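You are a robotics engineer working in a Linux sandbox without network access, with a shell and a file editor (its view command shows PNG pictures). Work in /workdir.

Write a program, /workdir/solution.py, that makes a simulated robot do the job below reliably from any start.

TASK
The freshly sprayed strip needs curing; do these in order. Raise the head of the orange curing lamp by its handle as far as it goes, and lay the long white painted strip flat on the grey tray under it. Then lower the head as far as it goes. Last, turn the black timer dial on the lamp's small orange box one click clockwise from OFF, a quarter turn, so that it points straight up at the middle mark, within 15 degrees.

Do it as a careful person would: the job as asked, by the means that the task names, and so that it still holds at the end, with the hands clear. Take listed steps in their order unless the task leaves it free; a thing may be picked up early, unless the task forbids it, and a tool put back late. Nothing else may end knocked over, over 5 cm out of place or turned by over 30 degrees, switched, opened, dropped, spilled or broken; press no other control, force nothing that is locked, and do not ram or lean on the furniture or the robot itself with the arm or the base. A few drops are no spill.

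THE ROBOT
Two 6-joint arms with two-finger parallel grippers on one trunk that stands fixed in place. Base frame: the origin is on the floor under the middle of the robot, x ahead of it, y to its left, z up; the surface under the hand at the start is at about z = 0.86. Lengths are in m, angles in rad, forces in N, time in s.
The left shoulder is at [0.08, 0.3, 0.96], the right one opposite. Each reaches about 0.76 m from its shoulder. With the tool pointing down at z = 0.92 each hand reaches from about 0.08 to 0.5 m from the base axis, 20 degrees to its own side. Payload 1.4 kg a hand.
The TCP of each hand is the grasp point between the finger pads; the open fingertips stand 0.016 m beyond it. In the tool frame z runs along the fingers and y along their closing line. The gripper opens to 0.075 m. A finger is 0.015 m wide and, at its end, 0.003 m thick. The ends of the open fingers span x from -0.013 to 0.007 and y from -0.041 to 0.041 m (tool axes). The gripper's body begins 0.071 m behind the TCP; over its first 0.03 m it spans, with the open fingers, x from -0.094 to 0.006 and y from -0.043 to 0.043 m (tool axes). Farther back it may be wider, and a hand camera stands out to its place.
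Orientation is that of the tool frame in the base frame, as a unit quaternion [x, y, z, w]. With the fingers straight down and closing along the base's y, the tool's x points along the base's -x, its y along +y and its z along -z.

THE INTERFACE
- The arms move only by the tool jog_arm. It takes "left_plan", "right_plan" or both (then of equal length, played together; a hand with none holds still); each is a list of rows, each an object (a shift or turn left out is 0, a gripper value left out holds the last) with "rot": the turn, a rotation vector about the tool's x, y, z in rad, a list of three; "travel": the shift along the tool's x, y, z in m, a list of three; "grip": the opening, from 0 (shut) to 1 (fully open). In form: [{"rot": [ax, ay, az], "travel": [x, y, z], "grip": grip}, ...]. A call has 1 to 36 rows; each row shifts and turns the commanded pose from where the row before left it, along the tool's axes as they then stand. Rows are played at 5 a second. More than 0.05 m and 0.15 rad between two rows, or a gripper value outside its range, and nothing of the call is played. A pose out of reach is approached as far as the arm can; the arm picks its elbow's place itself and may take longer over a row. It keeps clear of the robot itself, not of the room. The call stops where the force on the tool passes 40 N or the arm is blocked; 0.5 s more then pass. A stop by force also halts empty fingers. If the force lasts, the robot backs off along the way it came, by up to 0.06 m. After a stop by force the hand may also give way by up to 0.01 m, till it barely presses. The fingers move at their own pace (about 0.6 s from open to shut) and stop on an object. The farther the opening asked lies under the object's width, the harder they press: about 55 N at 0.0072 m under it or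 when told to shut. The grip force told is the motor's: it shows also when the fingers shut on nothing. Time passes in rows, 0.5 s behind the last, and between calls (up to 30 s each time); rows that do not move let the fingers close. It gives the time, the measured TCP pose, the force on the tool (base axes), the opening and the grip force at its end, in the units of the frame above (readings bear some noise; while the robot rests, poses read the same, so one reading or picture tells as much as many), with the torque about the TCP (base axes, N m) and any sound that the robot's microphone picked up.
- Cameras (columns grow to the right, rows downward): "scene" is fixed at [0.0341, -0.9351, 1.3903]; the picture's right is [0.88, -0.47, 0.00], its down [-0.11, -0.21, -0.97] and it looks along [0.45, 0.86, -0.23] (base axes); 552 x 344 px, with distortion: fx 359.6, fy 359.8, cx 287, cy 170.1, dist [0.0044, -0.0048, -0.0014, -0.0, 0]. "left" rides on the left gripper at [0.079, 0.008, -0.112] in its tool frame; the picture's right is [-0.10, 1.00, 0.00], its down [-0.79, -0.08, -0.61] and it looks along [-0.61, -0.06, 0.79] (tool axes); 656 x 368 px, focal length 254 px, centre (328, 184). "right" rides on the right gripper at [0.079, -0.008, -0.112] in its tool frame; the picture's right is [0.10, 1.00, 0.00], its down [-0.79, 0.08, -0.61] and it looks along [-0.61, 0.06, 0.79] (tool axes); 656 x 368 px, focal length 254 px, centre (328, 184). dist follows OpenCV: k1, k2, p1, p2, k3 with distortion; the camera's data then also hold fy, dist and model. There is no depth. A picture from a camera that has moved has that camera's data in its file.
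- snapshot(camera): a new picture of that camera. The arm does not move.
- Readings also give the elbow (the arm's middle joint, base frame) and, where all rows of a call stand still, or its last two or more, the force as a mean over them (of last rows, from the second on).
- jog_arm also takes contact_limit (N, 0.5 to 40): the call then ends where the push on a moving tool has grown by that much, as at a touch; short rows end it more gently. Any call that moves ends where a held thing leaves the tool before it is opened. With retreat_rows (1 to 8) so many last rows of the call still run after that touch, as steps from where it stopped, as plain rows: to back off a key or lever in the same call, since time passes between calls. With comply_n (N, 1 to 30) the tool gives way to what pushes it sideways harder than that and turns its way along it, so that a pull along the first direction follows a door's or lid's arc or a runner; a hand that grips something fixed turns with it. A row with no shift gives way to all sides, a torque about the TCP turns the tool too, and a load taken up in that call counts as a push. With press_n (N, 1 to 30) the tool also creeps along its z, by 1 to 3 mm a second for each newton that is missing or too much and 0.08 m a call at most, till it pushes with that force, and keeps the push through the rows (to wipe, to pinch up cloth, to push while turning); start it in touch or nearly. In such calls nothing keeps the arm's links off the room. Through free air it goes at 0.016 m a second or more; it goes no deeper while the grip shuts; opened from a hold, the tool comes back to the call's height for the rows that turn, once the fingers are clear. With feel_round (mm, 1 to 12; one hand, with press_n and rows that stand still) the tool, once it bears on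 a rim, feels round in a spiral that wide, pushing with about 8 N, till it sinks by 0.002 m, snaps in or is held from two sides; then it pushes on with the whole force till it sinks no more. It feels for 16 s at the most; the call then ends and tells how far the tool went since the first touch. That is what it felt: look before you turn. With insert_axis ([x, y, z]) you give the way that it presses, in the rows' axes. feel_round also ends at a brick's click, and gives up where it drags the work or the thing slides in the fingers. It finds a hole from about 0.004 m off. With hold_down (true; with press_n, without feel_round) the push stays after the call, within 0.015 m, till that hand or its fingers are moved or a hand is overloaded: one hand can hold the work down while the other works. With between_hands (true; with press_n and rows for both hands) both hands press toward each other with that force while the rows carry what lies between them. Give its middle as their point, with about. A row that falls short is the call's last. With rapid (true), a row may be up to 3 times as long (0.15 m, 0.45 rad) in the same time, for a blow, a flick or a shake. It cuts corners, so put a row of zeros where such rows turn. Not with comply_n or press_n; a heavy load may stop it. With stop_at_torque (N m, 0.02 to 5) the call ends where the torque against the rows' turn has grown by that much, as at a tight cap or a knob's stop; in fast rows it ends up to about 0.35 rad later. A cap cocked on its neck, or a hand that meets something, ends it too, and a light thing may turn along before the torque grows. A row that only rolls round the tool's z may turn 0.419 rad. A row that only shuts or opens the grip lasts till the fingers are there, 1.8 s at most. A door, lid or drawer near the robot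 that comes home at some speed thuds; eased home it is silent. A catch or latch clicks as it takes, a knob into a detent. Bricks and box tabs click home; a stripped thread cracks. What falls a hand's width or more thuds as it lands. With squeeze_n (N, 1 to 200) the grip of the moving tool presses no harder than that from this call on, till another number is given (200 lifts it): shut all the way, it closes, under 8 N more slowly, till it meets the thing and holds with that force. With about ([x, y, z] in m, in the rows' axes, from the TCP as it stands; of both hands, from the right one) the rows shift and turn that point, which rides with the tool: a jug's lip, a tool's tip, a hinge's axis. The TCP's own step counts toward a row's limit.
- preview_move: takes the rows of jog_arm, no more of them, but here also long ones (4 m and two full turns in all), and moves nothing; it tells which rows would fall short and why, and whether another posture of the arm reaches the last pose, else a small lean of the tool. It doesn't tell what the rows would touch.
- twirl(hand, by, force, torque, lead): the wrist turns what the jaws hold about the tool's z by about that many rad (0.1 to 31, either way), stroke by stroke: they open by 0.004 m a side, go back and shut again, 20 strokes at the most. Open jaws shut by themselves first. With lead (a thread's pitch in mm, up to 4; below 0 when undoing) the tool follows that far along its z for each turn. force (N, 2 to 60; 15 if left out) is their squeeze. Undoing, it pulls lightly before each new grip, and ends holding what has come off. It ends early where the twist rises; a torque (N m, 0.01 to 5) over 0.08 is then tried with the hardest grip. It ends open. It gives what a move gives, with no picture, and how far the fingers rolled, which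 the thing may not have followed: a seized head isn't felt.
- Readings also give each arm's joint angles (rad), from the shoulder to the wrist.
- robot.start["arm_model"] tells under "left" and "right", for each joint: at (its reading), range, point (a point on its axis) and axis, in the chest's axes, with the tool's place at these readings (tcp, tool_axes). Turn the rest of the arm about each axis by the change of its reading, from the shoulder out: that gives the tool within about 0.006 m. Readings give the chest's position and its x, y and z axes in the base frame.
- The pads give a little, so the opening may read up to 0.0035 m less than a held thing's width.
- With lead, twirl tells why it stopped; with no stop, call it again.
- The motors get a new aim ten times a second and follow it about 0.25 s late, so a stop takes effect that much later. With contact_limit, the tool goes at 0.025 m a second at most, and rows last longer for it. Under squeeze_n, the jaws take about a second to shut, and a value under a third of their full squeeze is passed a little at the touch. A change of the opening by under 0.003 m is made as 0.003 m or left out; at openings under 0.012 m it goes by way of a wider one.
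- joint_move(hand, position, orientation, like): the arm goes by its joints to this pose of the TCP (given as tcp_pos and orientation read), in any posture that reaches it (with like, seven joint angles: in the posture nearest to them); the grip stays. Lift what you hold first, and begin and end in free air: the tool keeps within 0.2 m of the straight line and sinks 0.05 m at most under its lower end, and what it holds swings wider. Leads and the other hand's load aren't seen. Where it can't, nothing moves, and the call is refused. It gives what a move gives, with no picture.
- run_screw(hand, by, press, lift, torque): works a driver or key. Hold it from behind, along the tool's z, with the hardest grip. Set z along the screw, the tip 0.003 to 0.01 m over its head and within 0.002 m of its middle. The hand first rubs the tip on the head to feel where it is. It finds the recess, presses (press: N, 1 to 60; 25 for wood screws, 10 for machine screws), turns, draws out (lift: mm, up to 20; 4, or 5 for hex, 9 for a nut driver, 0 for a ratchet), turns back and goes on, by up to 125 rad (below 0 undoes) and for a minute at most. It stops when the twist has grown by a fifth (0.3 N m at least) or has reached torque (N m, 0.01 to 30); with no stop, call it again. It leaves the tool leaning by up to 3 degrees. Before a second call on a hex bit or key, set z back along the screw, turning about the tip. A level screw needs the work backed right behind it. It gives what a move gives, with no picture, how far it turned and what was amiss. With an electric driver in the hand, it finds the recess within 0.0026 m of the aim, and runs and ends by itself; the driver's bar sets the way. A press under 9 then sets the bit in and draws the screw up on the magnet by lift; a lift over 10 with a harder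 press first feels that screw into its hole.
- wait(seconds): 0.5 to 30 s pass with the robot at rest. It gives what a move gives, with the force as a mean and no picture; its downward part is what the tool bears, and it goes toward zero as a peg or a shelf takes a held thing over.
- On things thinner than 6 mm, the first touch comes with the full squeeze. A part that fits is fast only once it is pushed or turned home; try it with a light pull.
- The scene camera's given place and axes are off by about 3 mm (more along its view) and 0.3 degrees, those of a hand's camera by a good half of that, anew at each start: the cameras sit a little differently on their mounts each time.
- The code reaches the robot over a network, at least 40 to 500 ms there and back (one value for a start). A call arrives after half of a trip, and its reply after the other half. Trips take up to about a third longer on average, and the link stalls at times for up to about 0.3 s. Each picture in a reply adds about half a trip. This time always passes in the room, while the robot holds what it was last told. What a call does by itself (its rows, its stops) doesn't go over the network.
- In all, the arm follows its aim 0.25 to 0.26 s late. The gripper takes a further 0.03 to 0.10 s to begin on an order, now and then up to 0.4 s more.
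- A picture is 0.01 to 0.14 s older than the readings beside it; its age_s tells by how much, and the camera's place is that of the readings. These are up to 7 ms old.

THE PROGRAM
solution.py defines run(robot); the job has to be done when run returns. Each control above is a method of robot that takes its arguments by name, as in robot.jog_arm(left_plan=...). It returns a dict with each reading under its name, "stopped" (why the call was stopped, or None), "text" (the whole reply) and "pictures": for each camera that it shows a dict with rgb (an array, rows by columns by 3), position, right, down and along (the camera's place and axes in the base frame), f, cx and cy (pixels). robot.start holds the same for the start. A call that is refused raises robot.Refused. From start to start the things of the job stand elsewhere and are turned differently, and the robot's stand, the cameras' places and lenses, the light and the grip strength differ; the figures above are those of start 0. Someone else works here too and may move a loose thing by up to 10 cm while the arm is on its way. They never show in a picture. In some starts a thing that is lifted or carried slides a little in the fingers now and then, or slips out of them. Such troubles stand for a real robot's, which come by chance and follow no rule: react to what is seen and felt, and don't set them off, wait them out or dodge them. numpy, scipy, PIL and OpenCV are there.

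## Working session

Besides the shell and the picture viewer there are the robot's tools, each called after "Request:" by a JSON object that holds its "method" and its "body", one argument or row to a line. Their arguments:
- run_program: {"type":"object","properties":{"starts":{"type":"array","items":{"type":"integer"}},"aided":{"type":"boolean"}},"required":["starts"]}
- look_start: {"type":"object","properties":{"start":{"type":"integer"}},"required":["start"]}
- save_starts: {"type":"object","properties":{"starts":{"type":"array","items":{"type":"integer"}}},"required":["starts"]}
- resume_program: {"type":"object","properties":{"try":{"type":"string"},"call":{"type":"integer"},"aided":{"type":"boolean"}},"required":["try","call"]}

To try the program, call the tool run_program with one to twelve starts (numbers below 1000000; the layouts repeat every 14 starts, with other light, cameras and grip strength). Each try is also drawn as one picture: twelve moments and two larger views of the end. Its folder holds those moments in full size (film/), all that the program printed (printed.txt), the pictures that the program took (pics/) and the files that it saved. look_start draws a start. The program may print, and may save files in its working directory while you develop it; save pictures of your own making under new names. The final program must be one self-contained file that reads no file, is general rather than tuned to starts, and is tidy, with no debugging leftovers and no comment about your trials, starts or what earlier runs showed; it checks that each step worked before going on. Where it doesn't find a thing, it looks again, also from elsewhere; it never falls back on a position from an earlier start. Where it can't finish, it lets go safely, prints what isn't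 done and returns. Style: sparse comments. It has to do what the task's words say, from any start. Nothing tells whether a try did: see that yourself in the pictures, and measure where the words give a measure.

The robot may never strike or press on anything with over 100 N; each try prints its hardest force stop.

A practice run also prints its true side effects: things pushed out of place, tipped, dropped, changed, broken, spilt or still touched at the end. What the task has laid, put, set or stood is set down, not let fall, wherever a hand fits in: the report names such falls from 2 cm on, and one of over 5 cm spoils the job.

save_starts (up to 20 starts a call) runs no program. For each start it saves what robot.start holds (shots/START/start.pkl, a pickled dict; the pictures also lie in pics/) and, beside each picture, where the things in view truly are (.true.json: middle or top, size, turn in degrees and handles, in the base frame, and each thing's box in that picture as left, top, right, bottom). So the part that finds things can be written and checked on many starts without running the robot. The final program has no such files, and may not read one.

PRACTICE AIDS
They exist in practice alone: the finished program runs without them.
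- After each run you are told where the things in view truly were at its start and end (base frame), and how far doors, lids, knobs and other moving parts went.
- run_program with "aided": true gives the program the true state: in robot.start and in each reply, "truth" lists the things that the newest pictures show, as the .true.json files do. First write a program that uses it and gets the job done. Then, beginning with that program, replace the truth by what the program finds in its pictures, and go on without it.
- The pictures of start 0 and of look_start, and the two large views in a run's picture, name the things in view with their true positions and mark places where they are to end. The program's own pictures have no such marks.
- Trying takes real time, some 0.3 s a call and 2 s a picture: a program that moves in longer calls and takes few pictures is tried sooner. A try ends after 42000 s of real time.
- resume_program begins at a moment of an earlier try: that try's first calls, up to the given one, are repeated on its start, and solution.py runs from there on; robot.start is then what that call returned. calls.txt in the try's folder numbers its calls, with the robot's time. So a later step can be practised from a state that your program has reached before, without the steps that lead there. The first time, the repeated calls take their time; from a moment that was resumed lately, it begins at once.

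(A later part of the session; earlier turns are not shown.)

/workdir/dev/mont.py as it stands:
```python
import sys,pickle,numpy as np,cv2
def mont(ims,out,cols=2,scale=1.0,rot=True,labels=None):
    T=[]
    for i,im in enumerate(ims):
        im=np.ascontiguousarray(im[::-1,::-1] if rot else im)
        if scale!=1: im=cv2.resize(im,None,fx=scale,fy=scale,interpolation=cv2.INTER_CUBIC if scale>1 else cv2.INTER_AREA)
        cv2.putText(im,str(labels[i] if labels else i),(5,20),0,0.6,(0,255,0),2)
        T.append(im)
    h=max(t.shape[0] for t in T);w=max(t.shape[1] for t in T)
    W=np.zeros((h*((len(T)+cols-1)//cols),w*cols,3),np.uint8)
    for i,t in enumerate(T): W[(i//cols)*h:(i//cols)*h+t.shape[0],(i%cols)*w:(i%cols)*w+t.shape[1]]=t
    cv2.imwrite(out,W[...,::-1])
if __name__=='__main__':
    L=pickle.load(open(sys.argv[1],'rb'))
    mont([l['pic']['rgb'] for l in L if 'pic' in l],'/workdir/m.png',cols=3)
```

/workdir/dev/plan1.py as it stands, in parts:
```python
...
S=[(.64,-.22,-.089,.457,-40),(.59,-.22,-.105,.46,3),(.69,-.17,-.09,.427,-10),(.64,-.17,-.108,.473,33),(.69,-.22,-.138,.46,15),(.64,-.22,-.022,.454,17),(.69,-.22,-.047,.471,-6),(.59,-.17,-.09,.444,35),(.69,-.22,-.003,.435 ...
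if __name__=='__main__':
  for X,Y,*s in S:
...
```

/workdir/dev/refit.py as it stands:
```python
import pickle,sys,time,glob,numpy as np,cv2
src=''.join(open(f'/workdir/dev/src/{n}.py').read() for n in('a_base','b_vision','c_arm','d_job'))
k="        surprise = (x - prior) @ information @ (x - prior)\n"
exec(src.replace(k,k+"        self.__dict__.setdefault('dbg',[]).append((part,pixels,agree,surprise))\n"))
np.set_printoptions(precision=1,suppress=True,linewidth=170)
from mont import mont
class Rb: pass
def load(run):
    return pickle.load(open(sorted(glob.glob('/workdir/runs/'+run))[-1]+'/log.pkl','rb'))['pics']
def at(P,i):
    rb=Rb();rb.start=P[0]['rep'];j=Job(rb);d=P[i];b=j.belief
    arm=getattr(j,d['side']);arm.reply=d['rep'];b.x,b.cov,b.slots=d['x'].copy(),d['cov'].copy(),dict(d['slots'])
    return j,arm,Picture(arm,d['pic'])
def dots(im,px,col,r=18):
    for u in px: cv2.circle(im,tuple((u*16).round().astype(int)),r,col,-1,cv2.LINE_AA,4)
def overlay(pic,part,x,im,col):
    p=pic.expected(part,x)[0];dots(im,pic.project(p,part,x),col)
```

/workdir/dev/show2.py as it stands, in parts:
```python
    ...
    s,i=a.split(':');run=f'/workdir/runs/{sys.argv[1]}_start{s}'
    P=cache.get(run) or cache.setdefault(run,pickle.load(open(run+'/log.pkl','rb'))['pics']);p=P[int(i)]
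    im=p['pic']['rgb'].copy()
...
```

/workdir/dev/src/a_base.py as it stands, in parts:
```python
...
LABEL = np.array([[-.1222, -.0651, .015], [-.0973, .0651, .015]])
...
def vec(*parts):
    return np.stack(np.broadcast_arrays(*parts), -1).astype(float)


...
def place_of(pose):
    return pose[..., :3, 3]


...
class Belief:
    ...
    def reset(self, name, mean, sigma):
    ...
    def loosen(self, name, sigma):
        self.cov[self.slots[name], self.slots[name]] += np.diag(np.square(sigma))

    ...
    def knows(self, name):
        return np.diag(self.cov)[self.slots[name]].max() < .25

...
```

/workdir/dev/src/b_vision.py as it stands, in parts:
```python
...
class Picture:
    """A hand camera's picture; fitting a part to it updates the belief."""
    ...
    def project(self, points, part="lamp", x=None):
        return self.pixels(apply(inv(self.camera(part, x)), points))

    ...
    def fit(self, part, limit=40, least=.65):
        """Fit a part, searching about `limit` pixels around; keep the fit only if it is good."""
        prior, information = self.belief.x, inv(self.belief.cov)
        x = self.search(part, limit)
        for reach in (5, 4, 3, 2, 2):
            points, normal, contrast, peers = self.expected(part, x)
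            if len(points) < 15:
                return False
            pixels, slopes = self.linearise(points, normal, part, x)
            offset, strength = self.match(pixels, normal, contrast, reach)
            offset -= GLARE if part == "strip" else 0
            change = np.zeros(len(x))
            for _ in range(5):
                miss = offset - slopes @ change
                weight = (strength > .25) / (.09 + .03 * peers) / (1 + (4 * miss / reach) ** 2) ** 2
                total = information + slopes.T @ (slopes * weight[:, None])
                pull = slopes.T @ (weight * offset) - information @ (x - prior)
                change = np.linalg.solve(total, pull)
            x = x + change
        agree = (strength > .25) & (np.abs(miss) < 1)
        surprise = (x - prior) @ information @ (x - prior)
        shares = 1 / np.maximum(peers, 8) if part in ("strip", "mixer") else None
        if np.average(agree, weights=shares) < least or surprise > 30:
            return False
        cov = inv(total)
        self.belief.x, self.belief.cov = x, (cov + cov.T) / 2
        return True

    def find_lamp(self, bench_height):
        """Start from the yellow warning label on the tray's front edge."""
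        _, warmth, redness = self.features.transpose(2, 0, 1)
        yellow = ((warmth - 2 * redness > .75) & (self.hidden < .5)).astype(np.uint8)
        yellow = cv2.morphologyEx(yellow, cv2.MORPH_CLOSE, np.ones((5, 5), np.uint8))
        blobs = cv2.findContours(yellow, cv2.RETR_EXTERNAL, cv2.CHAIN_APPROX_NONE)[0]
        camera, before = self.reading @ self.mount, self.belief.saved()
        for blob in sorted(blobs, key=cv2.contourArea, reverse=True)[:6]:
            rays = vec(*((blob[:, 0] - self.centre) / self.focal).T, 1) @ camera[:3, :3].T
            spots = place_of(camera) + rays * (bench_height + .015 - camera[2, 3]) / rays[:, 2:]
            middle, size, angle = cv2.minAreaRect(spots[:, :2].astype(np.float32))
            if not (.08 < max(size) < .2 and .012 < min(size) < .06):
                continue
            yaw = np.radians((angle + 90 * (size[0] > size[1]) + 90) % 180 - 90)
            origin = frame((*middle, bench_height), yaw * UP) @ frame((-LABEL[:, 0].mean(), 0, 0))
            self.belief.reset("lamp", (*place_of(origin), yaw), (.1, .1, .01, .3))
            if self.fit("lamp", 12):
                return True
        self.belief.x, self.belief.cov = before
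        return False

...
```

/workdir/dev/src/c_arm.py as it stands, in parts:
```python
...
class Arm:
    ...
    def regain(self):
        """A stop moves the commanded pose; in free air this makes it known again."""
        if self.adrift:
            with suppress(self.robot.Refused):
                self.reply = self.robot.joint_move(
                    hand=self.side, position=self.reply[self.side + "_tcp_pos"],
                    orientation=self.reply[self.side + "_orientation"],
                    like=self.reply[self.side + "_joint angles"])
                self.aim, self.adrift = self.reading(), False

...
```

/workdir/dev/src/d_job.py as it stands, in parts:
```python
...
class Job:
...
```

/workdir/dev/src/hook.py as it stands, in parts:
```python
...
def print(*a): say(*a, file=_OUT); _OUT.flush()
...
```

View /workdir/m.png

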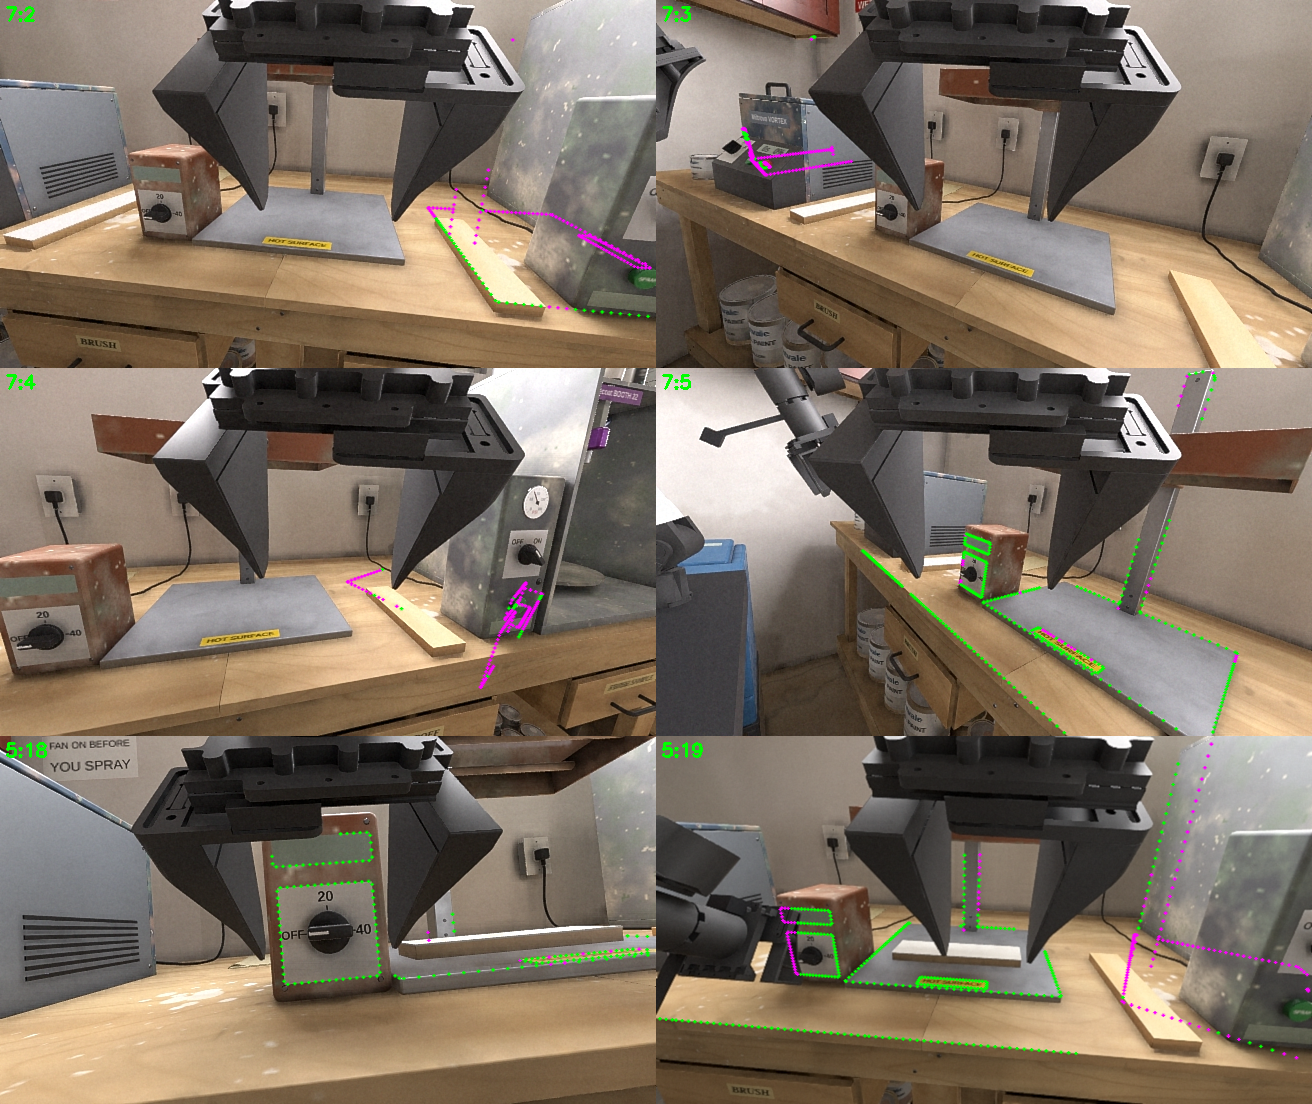

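```bash
cd /workdir/dev && cat > t8.py <<'E'
from refit import *
ims=[]
for run in sorted(glob.glob('/workdir/runs/014*')):
    P=load(run.split('/')[-1]);T={t['name']:t for t in P[0]['rep']['truth']};c=T['curing lamp']['centre']
    j,arm,pic=at(P,2)
    _,w,r=pic.features.transpose(2,0,1);y=w-2*r
    b=j.belief;b.x=P[-1]['x'].copy();b.x[b.slots['lamp']]=P[8]['x'][b.slots['lamp']]
    u=pic.project(LABEL.mean(0)[None])[0].astype(int);patch=y[u[1]-3:u[1]+4,u[0]-25:u[0]+25]
    v=pic.project(np.array([[0,0,.015],[-.19,0,0],[-.08,-.34,.019]])).astype(int)
    print(run[-7:],'label pct',np.percentile(patch,[20,50,80,95]).round(2).tolist(),'tray,bench,filler',[round(float(y[q[1]-2:q[1]+3,q[0]-2:q[0]+3].mean()),2) for q in v],'median',round(float(np.median(y)),2))
    ims.append(cv2.resize(np.dstack([np.clip(y[150:330,180:560]*200,0,255).astype(np.uint8)]*3),None,fx=1,fy=1))
mont(ims,'/workdir/m.png',cols=3)
E
python3 t8.py
```

```text
_start0 label pct [0.59, 0.89, 1.02, 1.12] tray,bench,filler [-0.02, 0.13, 0.15] median 0.02
_start1 label pct [0.72, 0.96, 1.06, 1.15] tray,bench,filler [-0.01, 0.14, 0.21] median 0.02
start10 label pct [0.67, 0.89, 1.01, 1.12] tray,bench,filler [-0.04, 0.09, 0.1] median -0.01
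start11 label pct [0.42, 0.73, 0.95, 1.11] tray,bench,filler [0.02, 0.16, 0.17] median 0.06
start12 label pct [0.52, 0.77, 1.04, 1.18] tray,bench,filler [0.04, 0.16, 0.18] median 0.08
_start2 label pct [0.26, 0.65, 0.94, 1.07] tray,bench,filler [-0.02, 0.13, 0.16] median 0.03
_start3 label pct [0.42, 0.8, 0.99, 1.16] tray,bench,filler [-0.04, 0.1, 0.12] median -0.0
_start4 label pct [0.62, 0.87, 1.06, 1.2] tray,bench,filler [-0.02, 0.12, 0.12] median 0.02
_start5 label pct [0.45, 0.74, 0.95, 1.13] tray,bench,filler [-0.01, 0.13, 0.15] median 0.02
_start6 label pct [0.65, 0.85, 0.99, 1.08] tray,bench,filler [-0.04, 0.1, 0.15] median -0.0
_start7 label pct [0.38, 0.68, 0.95, 1.12] tray,bench,filler [-0.04, 0.11, 0.14] median 0.0
_start8 label pct [0.38, 0.68, 0.91, 1.07] tray,bench,filler [-0.04, 0.14, 0.12] median 0.01
```

View /workdir/m.png

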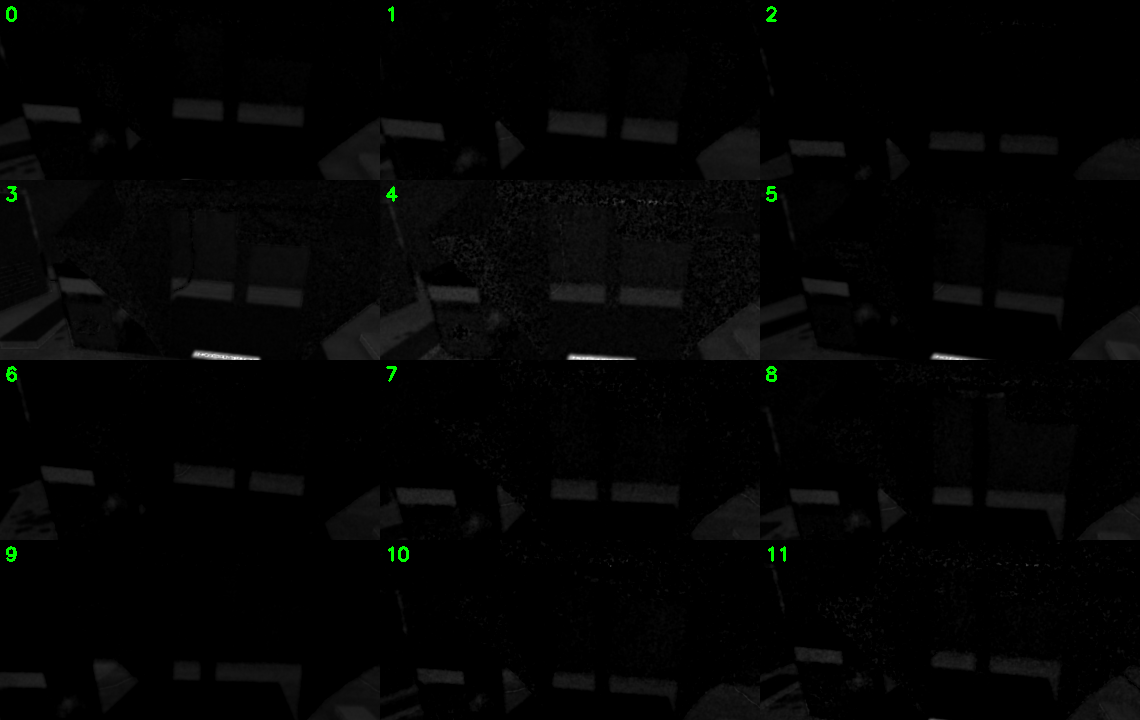

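```bash
cd /workdir/dev && cat > t9.py <<'E'
from refit import *
for run,i in (('014_start7',2),('014_start7',3),('014_start7',4),('014_start2',2),('014_start8',2),('014_start1',2)):
    P=load(run);j,arm,self=at(P,i)
    _, warmth, redness = self.features.transpose(2, 0, 1)
    for th in (.75,.5):
        yellow = ((warmth - 2 * redness > th) & (self.hidden < .5)).astype(np.uint8)
        yellow = cv2.morphologyEx(yellow, cv2.MORPH_CLOSE, np.ones((5, 5), np.uint8))
        blobs = cv2.findContours(yellow, cv2.RETR_EXTERNAL, cv2.CHAIN_APPROX_NONE)[0]
        camera=self.reading @ self.mount;o=[]
        for blob in sorted(blobs, key=cv2.contourArea, reverse=True)[:3]:
            rays = vec(*((blob[:, 0] - self.centre) / self.focal).T, 1) @ camera[:3, :3].T
            spots = place_of(camera) + rays * (.875 - camera[2, 3]) / rays[:, 2:]
            middle, size, angle = cv2.minAreaRect(spots[:, :2].astype(np.float32))
            o.append((int(cv2.contourArea(blob)),blob.mean((0,1)).astype(int).tolist(),np.round(np.r_[middle,size]*1000).astype(int).tolist(),round(angle)))
        print(run,i,th,len(blobs),o)
E
python3 t9.py
```

```text
014_start7 2 0.75 2 [(360, [12, 89], [519, -722, 24, 81], 45), (143, [357, 124], [522, -185, 109, 10], 89)]
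014_start7 2 0.5 2 [(420, [12, 89], [520, -723, 24, 87], 45), (286, [357, 124], [522, -185, 16, 112], 0)]
014_start7 3 0.75 2 [(145, [309, 103], [519, -188, 12, 107], 0), (19, [559, 206], [653, 836, 104, 15], 56)]
014_start7 3 0.5 3 [(283, [310, 103], [520, -187, 111, 16], 89), (39, [560, 206], [656, 846, 125, 26], 55), (1, [452, 59], [344, -66, 3, 1], 77)]
014_start7 4 0.75 2 [(200, [415, 98], [522, -184, 110, 11], 90), (140, [138, 130], [527, -746, 23, 86], 34)]
014_start7 4 0.5 2 [(374, [415, 97], [521, -184, 17, 113], 0), (194, [137, 130], [527, -748, 26, 95], 30)]
014_start2 2 0.75 2 [(241, [8, 94], [539, -754, 17, 85], 45), (133, [352, 148], [606, -181, 119, 14], 83)]
014_start2 2 0.5 2 [(283, [9, 94], [540, -754, 18, 92], 45), (260, [352, 148], [605, -182, 123, 21], 84)]
014_start8 2 0.75 2 [(431, [15, 102], [548, -752, 28, 94], 35), (140, [355, 143], [580, -178, 112, 14], 87)]
014_start8 2 0.5 2 [(493, [15, 102], [549, -752, 30, 99], 40), (276, [355, 143], [580, -178, 115, 22], 89)]
014_start1 2 0.75 1 [(491, [343, 113], [499, -212, 129, 19], 87)]
014_start1 2 0.5 1 [(682, [343, 113], [499, -212, 133, 24], 87)]
```

```bash
cd /workdir/dev && python3 - <<'E'
def sub(f,a,b):
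    p='src/'+f+'.py';s=open(p).read();assert s.count(a)==1,(f,a,s.count(a));open(p,'w').write(s.replace(a,b))
sub('b_vision','warmth - 2 * redness > .75','warmth - 2 * redness > .5')
sub('b_vision','.012 < min(size) < .06','.008 < min(size) < .06')
E
nproc; cat > tune.py <<'E'
import os;os.environ['OMP_NUM_THREADS']='1';os.environ['OPENBLAS_NUM_THREADS']='1'
import pickle,sys,time,glob,numpy as np,cv2
cv2.setNumThreads(1)
src=''.join(open(f'/workdir/dev/src/{n}.py').read() for n in('a_base','b_vision','c_arm','d_job'))
k="        surprise = (x - prior) @ information @ (x - prior)\n"
src=src.replace(k,k+"        self.last=(agree.mean(),surprise,surprise+(2*np.log1p((miss/.5)**2)*.25/(.09+.03*peers)*(strength>.25)).sum()+np.linalg.slogdet(total)[1]-np.linalg.slogdet(information)[1])\n").replace('surprise > 30','surprise > 80')
exec(src)
class Rb: pass
def replay(args):
    run,play,walk=args
    P=pickle.load(open(run+'/log.pkl','rb'))['pics'];rb=Rb();rb.start=P[0]['rep'];j=Job(rb);b=j.belief;out={};last={}
    for i,d in enumerate(P):
        arm=getattr(j,d['side']);arm.reply=d['rep'];q=np.delete(d['rep'][d['side']+'_joint angles'],2)
        if d['side'] in last: b.loosen(d['side']+' joints',np.array(walk)*np.sqrt(np.abs(q-last[d['side']]).sum())/1000)
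        last[d['side']]=q
        pic=Picture(arm,d['pic']);b.reset('play',0,np.array(play)/1000)
        parts=[p[0] for p in d['dbg']]
        if i<2: pic.fit('fingers');continue
        if not b.knows('lamp'): pic.find_lamp(.86);continue
        nxt=P[min(i+1,len(P)-1)];sl=nxt['slots']
        if 'strip' in parts: b.reset('strip',nxt['x'][sl['strip']]*[1,1,1,1,0,0],(.012,.012,.0005,.08,.005,.003))
        if 'head' in parts: b.reset('head',nxt['x'][sl['head']],[.012])
        for part in ('lamp','head','strip'):
            if part in parts:
                pic.last=None;ok=pic.fit(part,20,.7)
                if ok: out[run,i,part]=pic.last
    return out
if __name__=='__main__':
    from multiprocessing import Pool
    runs=[r for r in sorted(glob.glob('/workdir/runs/014*')) if not r.endswith('12')]
    base=[2.4,.8,.5,.5,1,1,.3,.3,.3]
    V=eval(sys.argv[1]);res=[]
    with Pool(4) as p:
        for play,walk in V:
            o={};[o.update(r) for r in p.map(replay,[(r,play,walk) for r in runs])];res.append(o)
    common=set.intersection(*[set(o) for o in res])
    for v,o in zip(V,res):
        a=np.array([o[k] for k in common]);print(v,len(o),len(common),'q %.3f'%a[:,0].mean(),'surprise mean %.1f p95 %.1f max %.1f'%(a[:,1].mean(),np.percentile(a[:,1],95),a[:,1].max()),'nll %.0f'%a[:,2].sum())
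E
time python3 tune.py "[(base,[0]*6),(base,[1]*6),(base,[2]*6),([3.5,1.5,1.5,2,2,2,.6,.6,.6],[0]*6),([3.5,1.5,1.5,2,2,2,.6,.6,.6],[1]*6),([4,1,1,1,2,2,.4,.4,.4],[1,1,1,1,2,2])]"
```

```text
2
Still running in the background as job /tmp/bash_jobs.1000/cd704c6c31fc (pid 4132).
```

```bash
cat /tmp/bash_jobs.1000/cd704c6c31fc/stdout /tmp/bash_jobs.1000/cd704c6c31fc/stderr; cat /tmp/bash_jobs.1000/cd704c6c31fc/rc; ps aux | grep tune.py | head -3
```

```text
2
([2.4, 0.8, 0.5, 0.5, 1, 1, 0.3, 0.3, 0.3], [0, 0, 0, 0, 0, 0]) 400 394 q 0.922 surprise mean 3.1 p95 14.8 max 37.0 nll 19659
([2.4, 0.8, 0.5, 0.5, 1, 1, 0.3, 0.3, 0.3], [1, 1, 1, 1, 1, 1]) 414 394 q 0.928 surprise mean 2.4 p95 9.5 max 27.4 nll 19017
([2.4, 0.8, 0.5, 0.5, 1, 1, 0.3, 0.3, 0.3], [2, 2, 2, 2, 2, 2]) 414 394 q 0.928 surprise mean 2.1 p95 7.1 max 26.4 nll 19190
([3.5, 1.5, 1.5, 2, 2, 2, 0.6, 0.6, 0.6], [0, 0, 0, 0, 0, 0]) 416 394 q 0.928 surprise mean 2.0 p95 7.1 max 28.2 nll 19131
([3.5, 1.5, 1.5, 2, 2, 2, 0.6, 0.6, 0.6], [1, 1, 1, 1, 1, 1]) 414 394 q 0.929 surprise mean 1.8 p95 5.8 max 26.7 nll 19143
([4, 1, 1, 1, 2, 2, 0.4, 0.4, 0.4], [1, 1, 1, 1, 2, 2]) 414 394 q 0.929 surprise mean 1.9 p95 6.9 max 25.9 nll 19145

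real	13m47.731s
user	25m39.370s
sys	0m10.021s
0
agent     4205  0.0  0.0   4320  2660 ?        S    13:42   0:00 grep tune.py
```

```bash
cd /workdir; for s in 0 4; do echo "== $s"; awk '/>> plan_route/{n++} n==1' runs/014_start$s/dev.txt | awk '/>> find_strip/{exit} {print}' | cut -c1-150; done; grep -A14 ">> heave" runs/014_start4/dev.txt | grep -v ">> heave" | head -32 | cut -c1-175
```

```text
== 0
>> plan_route
  l t76.0 n3 at [-88.4 454.4  28.3] lag [ -7.2   1.8 -13.2] [0.5 2.5 0.2] F [-3.9 -0.4 -3.2] w65.8  
  l t77.1 n2 at [-86.6 453.5  29.4] lag [ -8.6   1.5 -17.4] [0.7 3.  0.2] F [ 2.1 -0.2 -3.4] w65.8  
  l t78.2 n2 at [-86.  453.1  30.3] lag [-10.6   1.7 -20.8] [0.7 3.7 0.1] F [ 0.  -1.3 -3.7] w65.8  
  l t79.2 n2 at [-82.5 452.7  34.9] lag [ -9.2   1.7 -19.7] [0.7 3.5 0.3] F [ 2.3  0.8 -4.2] w65.8  
  l t81.7 n11 at [-141.9  456.2   45.3] lag [45.2 -6.1 -2.9] [-0.1  1.1  4.7] F [-0.5  0.1 -1.2] w0.0 stopped in row 6 (left hand): the held thing lef
>> set_down
  l t83.4 n3 at [-141.9  456.    45.3] lag [ 0.  -0.2  0. ] [-0.1 -0.1 -0.2] F [-0.9  0.1 -0.4] w75.0  
  l t84.8 n4 at [-141.5  455.8   72. ] lag [ 0.3 -0.4 -7.3] [-0.   0.8 -0.1] F [ 2.   0.5 -2.5] w75.0  
  l t88.5 n10 at [-348.6  468.3  217.2] lag [ 0.8 -2.6 -0.8] [-0.4  0.3 -0.3] F [ 0.   1.3 -1.2] w75.0  
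== 4
>> plan_route
  l t94.9 n3 at [-76.8 444.3  26.3] lag [ -6.5   1.  -15. ] [0.1 2.4 0.2] F [-4.3  0.7 -3. ] w65.5  
  l t96.0 n2 at [-76.  443.7  27.1] lag [ -9.4   1.3 -20.7] [0.5 3.3 0.2] F [ 3.5  0.2 -3.1] w65.5  
  l t97.0 n2 at [-74.9 443.3  29.1] lag [-11.5   1.8 -24.5] [0.6 4.1 0.1] F [ 1.2  0.2 -3.9] w65.5  
  l t98.1 n2 at [-73.5 442.4  31.3] lag [-12.4   1.5 -26.5] [0.6 4.3 0.2] F [ 1.1  0.4 -4.3] w65.5  
  l t101.0 n11 at [-201.8  483.9   34.9] lag [ -5.6  -2.3 -13.6] [0.6 2.4 0.1] F [ 4.8  0.6 -2.3] w65.5  
  l t103.4 n6 at [-208.2  413.    43.1] lag [-4.1 -0.8 -4.3] [-0.   0.7  0.3] F [ 1.3  0.  -0.1] w0.0 stopped in row 6 (left hand): the held thing lef
>> set_down
  l t105.1 n3 at [-208.3  413.2   43. ] lag [-0.1  0.2 -0.1] [-0.   0.   0.2] F [-0.6  0.4 -0.1] w74.9  
  l t106.5 n4 at [-211.4  414.1   71.1] lag [-2.7  1.  -6. ] [0.1 0.9 0.2] F [ 0.2 -0.2 -1.8] w74.9  
  l t111.4 n16 at [-348.8  471.7  221.3] lag [ 1.4 -0.4 -2.1] [-0.1  0.2 -0.4] F [ 0.8  1.4 -1.9] w74.9  
  r t30.4 n29 at [-115.4  -18.7  343.9] lag [ -0.9   0.7 -51.4] [ 0.3  1.7 -0.8] F [2.  0.1 0.5] w13.6 stopped in row 14 (right hand): the force on the tool passed its limit a
  r t31.5 n2 at [-115.2  -18.9  343.5] lag [-0.2  0.9 -0.3] [-0.1  0.3 -0.1] F [2.7 0.4 1.9] w13.6  
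  r t34.8 n28 at [-115.6  -19.   349.1] lag [ -1.1   0.4 -46. ] [ 0.2  0.4 -0.3] F [ 1.1  0.3 -0.6] w13.6 stopped in row 14 (right hand): the force on the tool passed its limi
  r t35.9 n2 at [-115.3  -19.4  348.9] lag [-0.3  0.3 -0.2] [ 0.   0.2 -0.2] F [2.2 0.5 0. ] w13.6  
  r t38.8 n28 at [-115.2  -19.6  352.7] lag [ -0.8  -0.2 -42.3] [ 0.2 -0.2 -0.2] F [-1.5 -0.5 -2.1] w13.6 stopped in row 11 (right hand): the force on the tool passed its limi
  r t39.9 n2 at [-115.2  -18.8  352.5] lag [-0.3  0.9 -0.2] [ 0.2 -0.2 -0.1] F [3.8 2.1 0.9] w13.6  
  r t42.7 n27 at [-115.5  -18.2  360.8] lag [ -1.    1.3 -34.2] [ 0.3 -0.7 -0. ] F [-1.2 -2.8 -3.1] w13.6 stopped in row 11 (right hand): the force on the tool passed its limi
  r t43.8 n2 at [-115.2  -19.8  360.6] lag [-0.2 -0.  -0.1] [ 0.2 -0.7 -0.1] F [5.  3.  1.7] w13.6  
  r t46.6 n26 at [-116.2  -19.9  368.8] lag [ -1.6  -0.4 -26.1] [ 0.4 -1.  -0. ] F [ 0.7  1.2 -2.9] w13.6 stopped in row 11 (right hand): the force on the tool passed its limi
  r t47.7 n2 at [-115.4  -19.3  368.8] lag [-0.4  0.4  0.1] [ 0.1 -0.9  0.1] F [0.9 0.3 0.2] w13.6  
  r t50.5 n24 at [-115.8  -18.5  373.9] lag [ -1.2   1.1 -21.1] [ 0.3 -1.   0.5] F [-2.3 -1.8 -3.5] w13.6 stopped in row 11 (right hand): the force on the tool passed its limi
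  r t51.6 n2 at [-115.3  -19.9  373.6] lag [-0.4 -0.1 -0.2] [ 0.3 -0.7  0.3] F [-1.5  0.6 -2.3] w13.6  
  r t54.5 n23 at [-116.   -20.   386.6] lag [-1.2 -0.4 -8.4] [ 0.3 -1.1  0.3] F [ 0.4  0.7 -2.7] w13.6 stopped in row 12 (right hand): the force on the tool passed its limit a
  r t55.6 n2 at [-115.6  -19.2  386.5] lag [-0.7  0.6 -0. ] [ 0.2 -0.9  0.5] F [-0.1 -0.3 -0.7] w13.6  
  r t58.4 n21 at [-116.   -19.6  392.4] lag [-1.2  0.1 -2.6] [ 0.2 -1.1  0.7] F [-0.2 -0.2 -2.7] w13.6 stopped in row 11 (right hand): the force on the tool passed its limit a
  r t59.5 n2 at [-115.5  -19.1  392.1] lag [-0.6  0.7 -0.2] [ 0.2 -1.   0.6] F [-3.2 -2.9 -2.5] w13.6  
  r t60.9 n3 at [-115.4  -19.6  392.1] lag [-0.4  0.2 -0.2] [ 0.2 -0.7  0.5] F [-3.2 -1.7 -2.3] w44.4  
  r t62.3 n3 at [-167.7  -18.6  393.3] lag [2.  1.1 1.7] [ 0.1 -0.8  0.5] F [3.9 0.9 1.7] w44.4  
    pic 5 lamp OK q0.90 n72 s0 [ 641.7 -220.1  859.3] [-0.2]
    pic 5 head OK q0.97 n30 s1 [2.8] []
  r t69.5 n20 at [-352.8  -30.3  221.9] lag [-0.3  0.3  1. ] [-0.5  0.3  0.5] F [0.6 1.6 3.3] w44.4  
>> find_strip
  l t71.1 n4 at [-351.7  469.1  218.2] lag [-1.4 -0.7 -1.6] [-0.5  0.3 -0. ] F [-0.9  0.  -1.2] w74.9  
    pic 6 lamp OK q0.89 n201 s3 [ 640.7 -221.6  859.1] [-0.1]
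    pic 6 mixer OK q0.89 n47 s0 [-177.4  591.5] []
    pic 6 strip OK q1.00 n78 s1 [-66.4 439.5   9.4] [-36.2   0.    0.1]
>> plan_carry
   hold [-11.1   0.   12.2] tilt 31 goal [-204.2  125.     9.5] [  0.    0.  -89.4]
--
  r t256.1 n32 at [-114.5  -18.1  293.4] lag [ 0.4  2.8 -1.5] [-0.1 -0.9  1.1] F [-3.6 -1.9  0.4] w13.6  
  r t257.2 n2 at [-114.5  -18.1  293.3] lag [ 0.4  2.8 -0. ] [-0.2 -0.9  1. ] F [-2.4 -0.7 -0.2] w13.6  
  r t258.6 n3 at [-114.   -17.7  292.1] lag [ 0.9  3.2 -1.3] [-0.3 -0.3  1.1] F [ 0.8  0.5 -1.1] w44.4  
```

```bash
cd /workdir/dev; ls -la . src; wc -l src/*; cat build.py; cat src/a_base.py
```

```text
.:
total 13540
drwxr-xr-x 3 agent agent    4096 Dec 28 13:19 .
drwxr-xr-x 7 agent agent    4096 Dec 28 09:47 ..
-rw-r--r-- 1 agent agent    3522 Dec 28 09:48 ba0.py
-rw-r--r-- 1 agent agent     449 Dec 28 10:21 build.py
-rw-r--r-- 1 agent agent    1208 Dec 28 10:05 cal.py
-rw-r--r-- 1 agent agent    1782 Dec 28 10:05 cal2.py
-rw-r--r-- 1 agent agent     463 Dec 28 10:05 cal3.py
-rw-r--r-- 1 agent agent    1128 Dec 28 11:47 col.py
-rw-r--r-- 1 agent agent    1583 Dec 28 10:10 fing.py
-rw-r--r-- 1 agent agent   12779 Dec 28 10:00 fit0.log
-rw-r--r-- 1 agent agent    8829 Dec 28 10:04 fit0.py
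-rw-r--r-- 1 agent agent 6731187 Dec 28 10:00 fits.pkl
-rw-r--r-- 1 agent agent 6774690 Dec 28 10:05 fits2.pkl
-rw-r--r-- 1 agent agent     735 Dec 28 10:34 force.py
-rw-r--r-- 1 agent agent     703 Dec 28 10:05 g.pkl
-rw-r--r-- 1 agent agent    2313 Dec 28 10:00 geo.py
-rw-r--r-- 1 agent agent    2373 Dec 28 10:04 geo2.py
-rw-r--r-- 1 agent agent    2615 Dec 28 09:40 kin.py
-rw-r--r-- 1 agent agent    1269 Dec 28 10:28 lever.py
-rw-r--r-- 1 agent agent    1315 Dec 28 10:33 lever2.py
-rw-r--r-- 1 agent agent    1200 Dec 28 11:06 lever3.py
-rw-r--r-- 1 agent agent    1832 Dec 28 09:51 lib0.py
-rw-r--r-- 1 agent agent     822 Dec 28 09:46 mont.py
-rw-r--r-- 1 agent agent    1929 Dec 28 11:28 plan1.py
-rw-r--r-- 1 agent agent     388 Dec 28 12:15 plan2.py
-rw-r--r-- 1 agent agent    1167 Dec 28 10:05 rect.py
-rw-r--r-- 1 agent agent     964 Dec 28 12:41 refit.py
-rw-r--r-- 1 agent agent    2362 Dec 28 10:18 replay.py
-rw-r--r-- 1 agent agent  160606 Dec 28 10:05 sets.pkl
-rw-r--r-- 1 agent agent     652 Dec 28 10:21 show.py
-rw-r--r-- 1 agent agent     645 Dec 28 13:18 show2.py
drwxr-xr-x 2 agent agent    4096 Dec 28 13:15 src
-rw-r--r-- 1 agent agent     743 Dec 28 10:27 stiff.py
-rw-r--r-- 1 agent agent    1489 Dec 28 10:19 stripdim.py
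-rw-r--r-- 1 agent agent     744 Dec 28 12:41 t1.py
-rw-r--r-- 1 agent agent     669 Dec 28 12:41 t2.py
-rw-r--r-- 1 agent agent     364 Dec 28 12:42 t3.py
-rw-r--r-- 1 agent agent    1020 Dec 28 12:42 t4.py
-rw-r--r-- 1 agent agent     620 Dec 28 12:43 t5.py
-rw-r--r-- 1 agent agent     780 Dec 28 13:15 t6.py
-rw-r--r-- 1 agent agent     753 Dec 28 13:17 t7.py
-rw-r--r-- 1 agent agent     872 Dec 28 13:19 t8.py
-rw-r--r-- 1 agent agent    1082 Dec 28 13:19 t9.py
-rw-r--r-- 1 agent agent    2318 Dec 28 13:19 tune.py
-rw-r--r-- 1 agent agent    1049 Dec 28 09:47 zoom.py

src:
total 92
drwxr-xr-x 2 agent agent  4096 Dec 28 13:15 .
drwxr-xr-x 3 agent agent  4096 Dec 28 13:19 ..
-rw-r--r-- 1 agent agent  7103 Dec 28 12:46 a_base.py
-rw-r--r-- 1 agent agent 17128 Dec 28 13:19 b_vision.py
-rw-r--r-- 1 agent agent 11866 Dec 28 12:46 c_arm.py
-rw-r--r-- 1 agent agent 18547 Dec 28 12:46 d_job.py
-rw-r--r-- 1 agent agent  1809 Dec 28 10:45 hook.py
-rw-r--r-- 1 agent agent   281 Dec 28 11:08 x1.py
-rw-r--r-- 1 agent agent  1177 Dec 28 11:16 x2.py
-rw-r--r-- 1 agent agent   916 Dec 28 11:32 x3.py
-rw-r--r-- 1 agent agent   686 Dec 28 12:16 x4.py
-rw-r--r-- 1 agent agent   495 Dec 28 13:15 x5.py
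  187 src/a_base.py
  312 src/b_vision.py
  232 src/c_arm.py
  403 src/d_job.py
   36 src/hook.py
    6 src/x1.py
   19 src/x2.py
   18 src/x3.py
   14 src/x4.py
    7 src/x5.py
 1234 total
import sys
d='/workdir/dev/src/'
mode=sys.argv[1]
s=''.join(open(d+n+'.py').read() for n in('a_base','b_vision','c_arm','d_job'))
if mode!='final':
    k="        surprise = (x - prior) @ information @ (x - prior)\n"
    assert k in s
    s=s.replace(k,k+"        self.dbg.append((part, pixels, agree, surprise))\n")
    s+=open(d+'hook.py').read()+open(d+mode+'.py').read()
open('/workdir/solution.py','w').write(s)
compile(s,'solution.py','exec')
"""Cure the sprayed strip: lamp head up, strip onto the tray, head down, timer on.

All is planned in the lamp's frame: origin on the bench under the middle of the lamp head,
x toward the column, z up. Edges seen by the hand cameras feed one Kalman filter, which holds
where the things are and how far each arm's readings are off.
"""
from contextlib import suppress

import cv2
import numpy as np
from numpy.linalg import inv, norm
from scipy.spatial.transform import Rotation

# The lamp's parts as boxes in its own frame; HEAD and HANDLE as they stand when fully raised.
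TRAY = np.array([[-.1292, -.1988, 0], [.2072, .1988, .0145]])
LABEL = np.array([[-.1222, -.0651, .015], [-.0973, .0651, .015]])
COLUMN = np.array([[.165, -.0188, .015], [.2045, .0188, .533]])
HEAD = np.array([[-.078, -.1795, .370], [.0812, .1795, .4187]])
HANDLE = np.array([[-.122, -.06, .388], [-.078, .06, .402]])
TIMER = np.array([[-.12, .202, 0], [0, .312, .172]])
PANEL = np.array([[-.12, .214, .017], [-.12, .3, .103]])
DISPLAY = np.array([[-.12, .2118, .122], [-.12, .3022, .1482]])
DIAL = np.array([[-.147, .239, .042], [-.12, .275, .078]])
DIAL_FACE = np.array([-.147, .257, .06])
HEAD_TRAVEL = .1
CURED_AREA = np.array([.08, .17])

# The strip about its middle, and the mixer from the corner of its foot that faces the lamp.
STRIP = np.array([[-.14, -.033, -.0095], [.14, .033, .0095]])
CONSOLE = np.array([[0, 0, 0], [.04, .3, .115]])
CONSOLE_SLOPE = np.array([[.04, 0, 0], [.08, .3, .165]])
MIXER = np.array([[.075, 0, 0], [.36, .3, .33]])
BENCH = np.array([[0, -2, -.8], [1, 2, 0]])
PAINT, GLARE = .0008, .5  # the white coat's thickness (m), and how far it shines over its edge (px)

UPPER_ARM, FOREARM, WRIST_LINK = .264, .252, .074
WRIST = np.array([-.0444, 0, -.1665])
STIFFNESS = np.array([80, 80, 80, 10, 10, 10])
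FLEX = .0003  # m/N by which the links bend, unseen by the readings
OPENING = .075
RAISING = [(24, 27), (28, 31), (32, 34)] + [(35, 36)] * 20  # N at the start and end of each stroke
LEAN = .15  # leaning outward spares the shoulder's motor
LOWERING = [(-6, -15), (-15, -21)] + [(-22, -28)] * 4
STRIP_WEIGHT, LIFT, HOVER, PUSH_TILT = 1.5, .012, .029, 39
STRIP_RIM = np.array([[x, y, z] for x in np.linspace(*STRIP[:, 0], 15) for y in STRIP[:, 1]
                      for z in STRIP[:, 2]] + [[x, 0, 0] for x in STRIP[:, 0]])
UNDERFOOT = ("bench", "strip")
UP = np.array([0., 0, 1])
RANDOM = np.random.default_rng(0)


class Unfinished(Exception):
    pass


def vec(*parts):
    return np.stack(np.broadcast_arrays(*parts), -1).astype(float)


def dot(a, b):
    return (a * b).sum(-1)


def unit(v):
    return v / np.maximum(norm(v, axis=-1, keepdims=True), 1e-12)


def frame(place=(0, 0, 0), rotvec=(0, 0, 0)):
    place, rotvec = np.broadcast_arrays(np.asarray(place, float), np.asarray(rotvec, float))
    pose = np.tile(np.eye(4), place.shape[:-1] + (1, 1))
    turns = Rotation.from_rotvec(rotvec.reshape(-1, 3).copy()).as_matrix()
    pose[..., :3, :3] = turns.reshape(*place.shape, 3)
    pose[..., :3, 3] = place
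    return pose


def rotvec_of(pose):
    turns = Rotation.from_matrix(pose[..., :3, :3].reshape(-1, 3, 3))
    return turns.as_rotvec().reshape(pose.shape[:-2] + (3,))


def place_of(pose):
    return pose[..., :3, 3]


def apply(pose, points):
    return points @ np.swapaxes(pose[..., :3, :3], -1, -2) + pose[..., None, :3, 3]


def tool(place, yaw=0, tilt=0, roll=0):
    """Fingers down, leaned toward the heading `yaw` by `tilt`, rolled about them (degrees)."""
    return (frame(place, np.radians(vec(0, 0, yaw)))
            @ frame(rotvec=np.radians(vec(0, 180 - np.asarray(tilt), 0)))
            @ frame(rotvec=np.radians(vec(0, 0, roll))))


def at_height(pose, height):
    return raised(pose, height - pose[2, 3])


def raised(pose, height):
    return frame(np.multiply.outer(height, UP)) @ pose


def between(a, b, shares):
    a, b, shares = a[..., None, :, :], b[..., None, :, :], np.asarray(shares)[:, None]
    poses = a @ frame(rotvec=shares * rotvec_of(inv(a) @ b))
    poses[..., :3, 3] = place_of(a) + shares * (place_of(b) - place_of(a))
    return poses


def corners(box):
    return np.array([[x, y, z] for x in box[:, 0] for y in box[:, 1] for z in box[:, 2]])


def distance(points, box):
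    x, y, z = (np.maximum(box[0, i] - points[..., i], points[..., i] - box[1, i]) for i in range(3))
    outside = np.sqrt(np.maximum(x, 0) ** 2 + np.maximum(y, 0) ** 2 + np.maximum(z, 0) ** 2)
    return outside + np.minimum(np.maximum(np.maximum(x, y), z), 0)


def tray_gap(strip):
    """How far the strip is from the tray, seen from above."""
    return distance(apply(strip, STRIP_RIM) * [1, 1, 0], TRAY).min()


def peril(gap, scale=.007):
    return np.exp(-np.maximum(gap, 0) / scale) + 3 * np.maximum(-gap, 0) / scale


def minimise(cost, guess, spread, rounds=12, count=150):
    """Cross-entropy search; `cost` takes a batch of candidates."""
    best = mean = np.array(guess, float)
    spread = np.array(spread, float)
    for _ in range(rounds):
        tries = np.vstack([best, mean, mean + spread * RANDOM.normal(size=(count, len(mean)))])
        elite = tries[np.argsort(cost(tries))[:count // 8]]
        best, mean, spread = elite[0], elite.mean(0), .35 * spread + .65 * elite.std(0)
    return best


class Belief:
    """Named groups of unknowns with one joint Gaussian over them all."""

    def __init__(self):
        self.x, self.cov, self.slots = np.zeros(0), np.zeros((0, 0)), {}

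    def __getitem__(self, name):
        return self.x[self.slots[name]]

    def reset(self, name, mean, sigma):
        if name not in self.slots:
            self.slots[name] = slice(len(self.x), len(self.x) + len(sigma))
            self.x, self.cov = np.pad(self.x, (0, len(sigma))), np.pad(self.cov, (0, len(sigma)))
        slot = self.slots[name]
        self.x[slot] = mean
        self.cov[slot] = self.cov[:, slot] = 0
        self.loosen(name, sigma)

    def loosen(self, name, sigma):
        self.cov[self.slots[name], self.slots[name]] += np.diag(np.square(sigma))

    def saved(self):
        return self.x.copy(), self.cov.copy()

    def knows(self, name):
        return np.diag(self.cov)[self.slots[name]].max() < .25

    def pose(self, name, x=None):
        """The lamp in the base frame; anything else in the lamp's frame."""
        v = (self.x if x is None else x)[..., self.slots[name]]
        if name == "head":
            return frame(v * -UP)
        if name == "bench":
            return frame(v * [1, 0, 0])
        if name == "mixer":
            return frame(vec(v[..., 0], v[..., 1], 0))
        pose = frame(v[..., :3], v[..., 3:4] * UP)
        return pose @ frame(rotvec=vec(v[..., 4], v[..., 5], 0)) if name == "strip" else pose

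    def solids(self):
        head, mixer, bench = (place_of(self.pose(name)) for name in ("head", "mixer", "bench"))
        return dict(bench=BENCH + bench, tray=TRAY, column=COLUMN, timer=TIMER, dial=DIAL,
                    head=HEAD + head, handle=HANDLE + head, console=CONSOLE + mixer,
                    slope=CONSOLE_SLOPE + mixer, mixer=MIXER + mixer)
```

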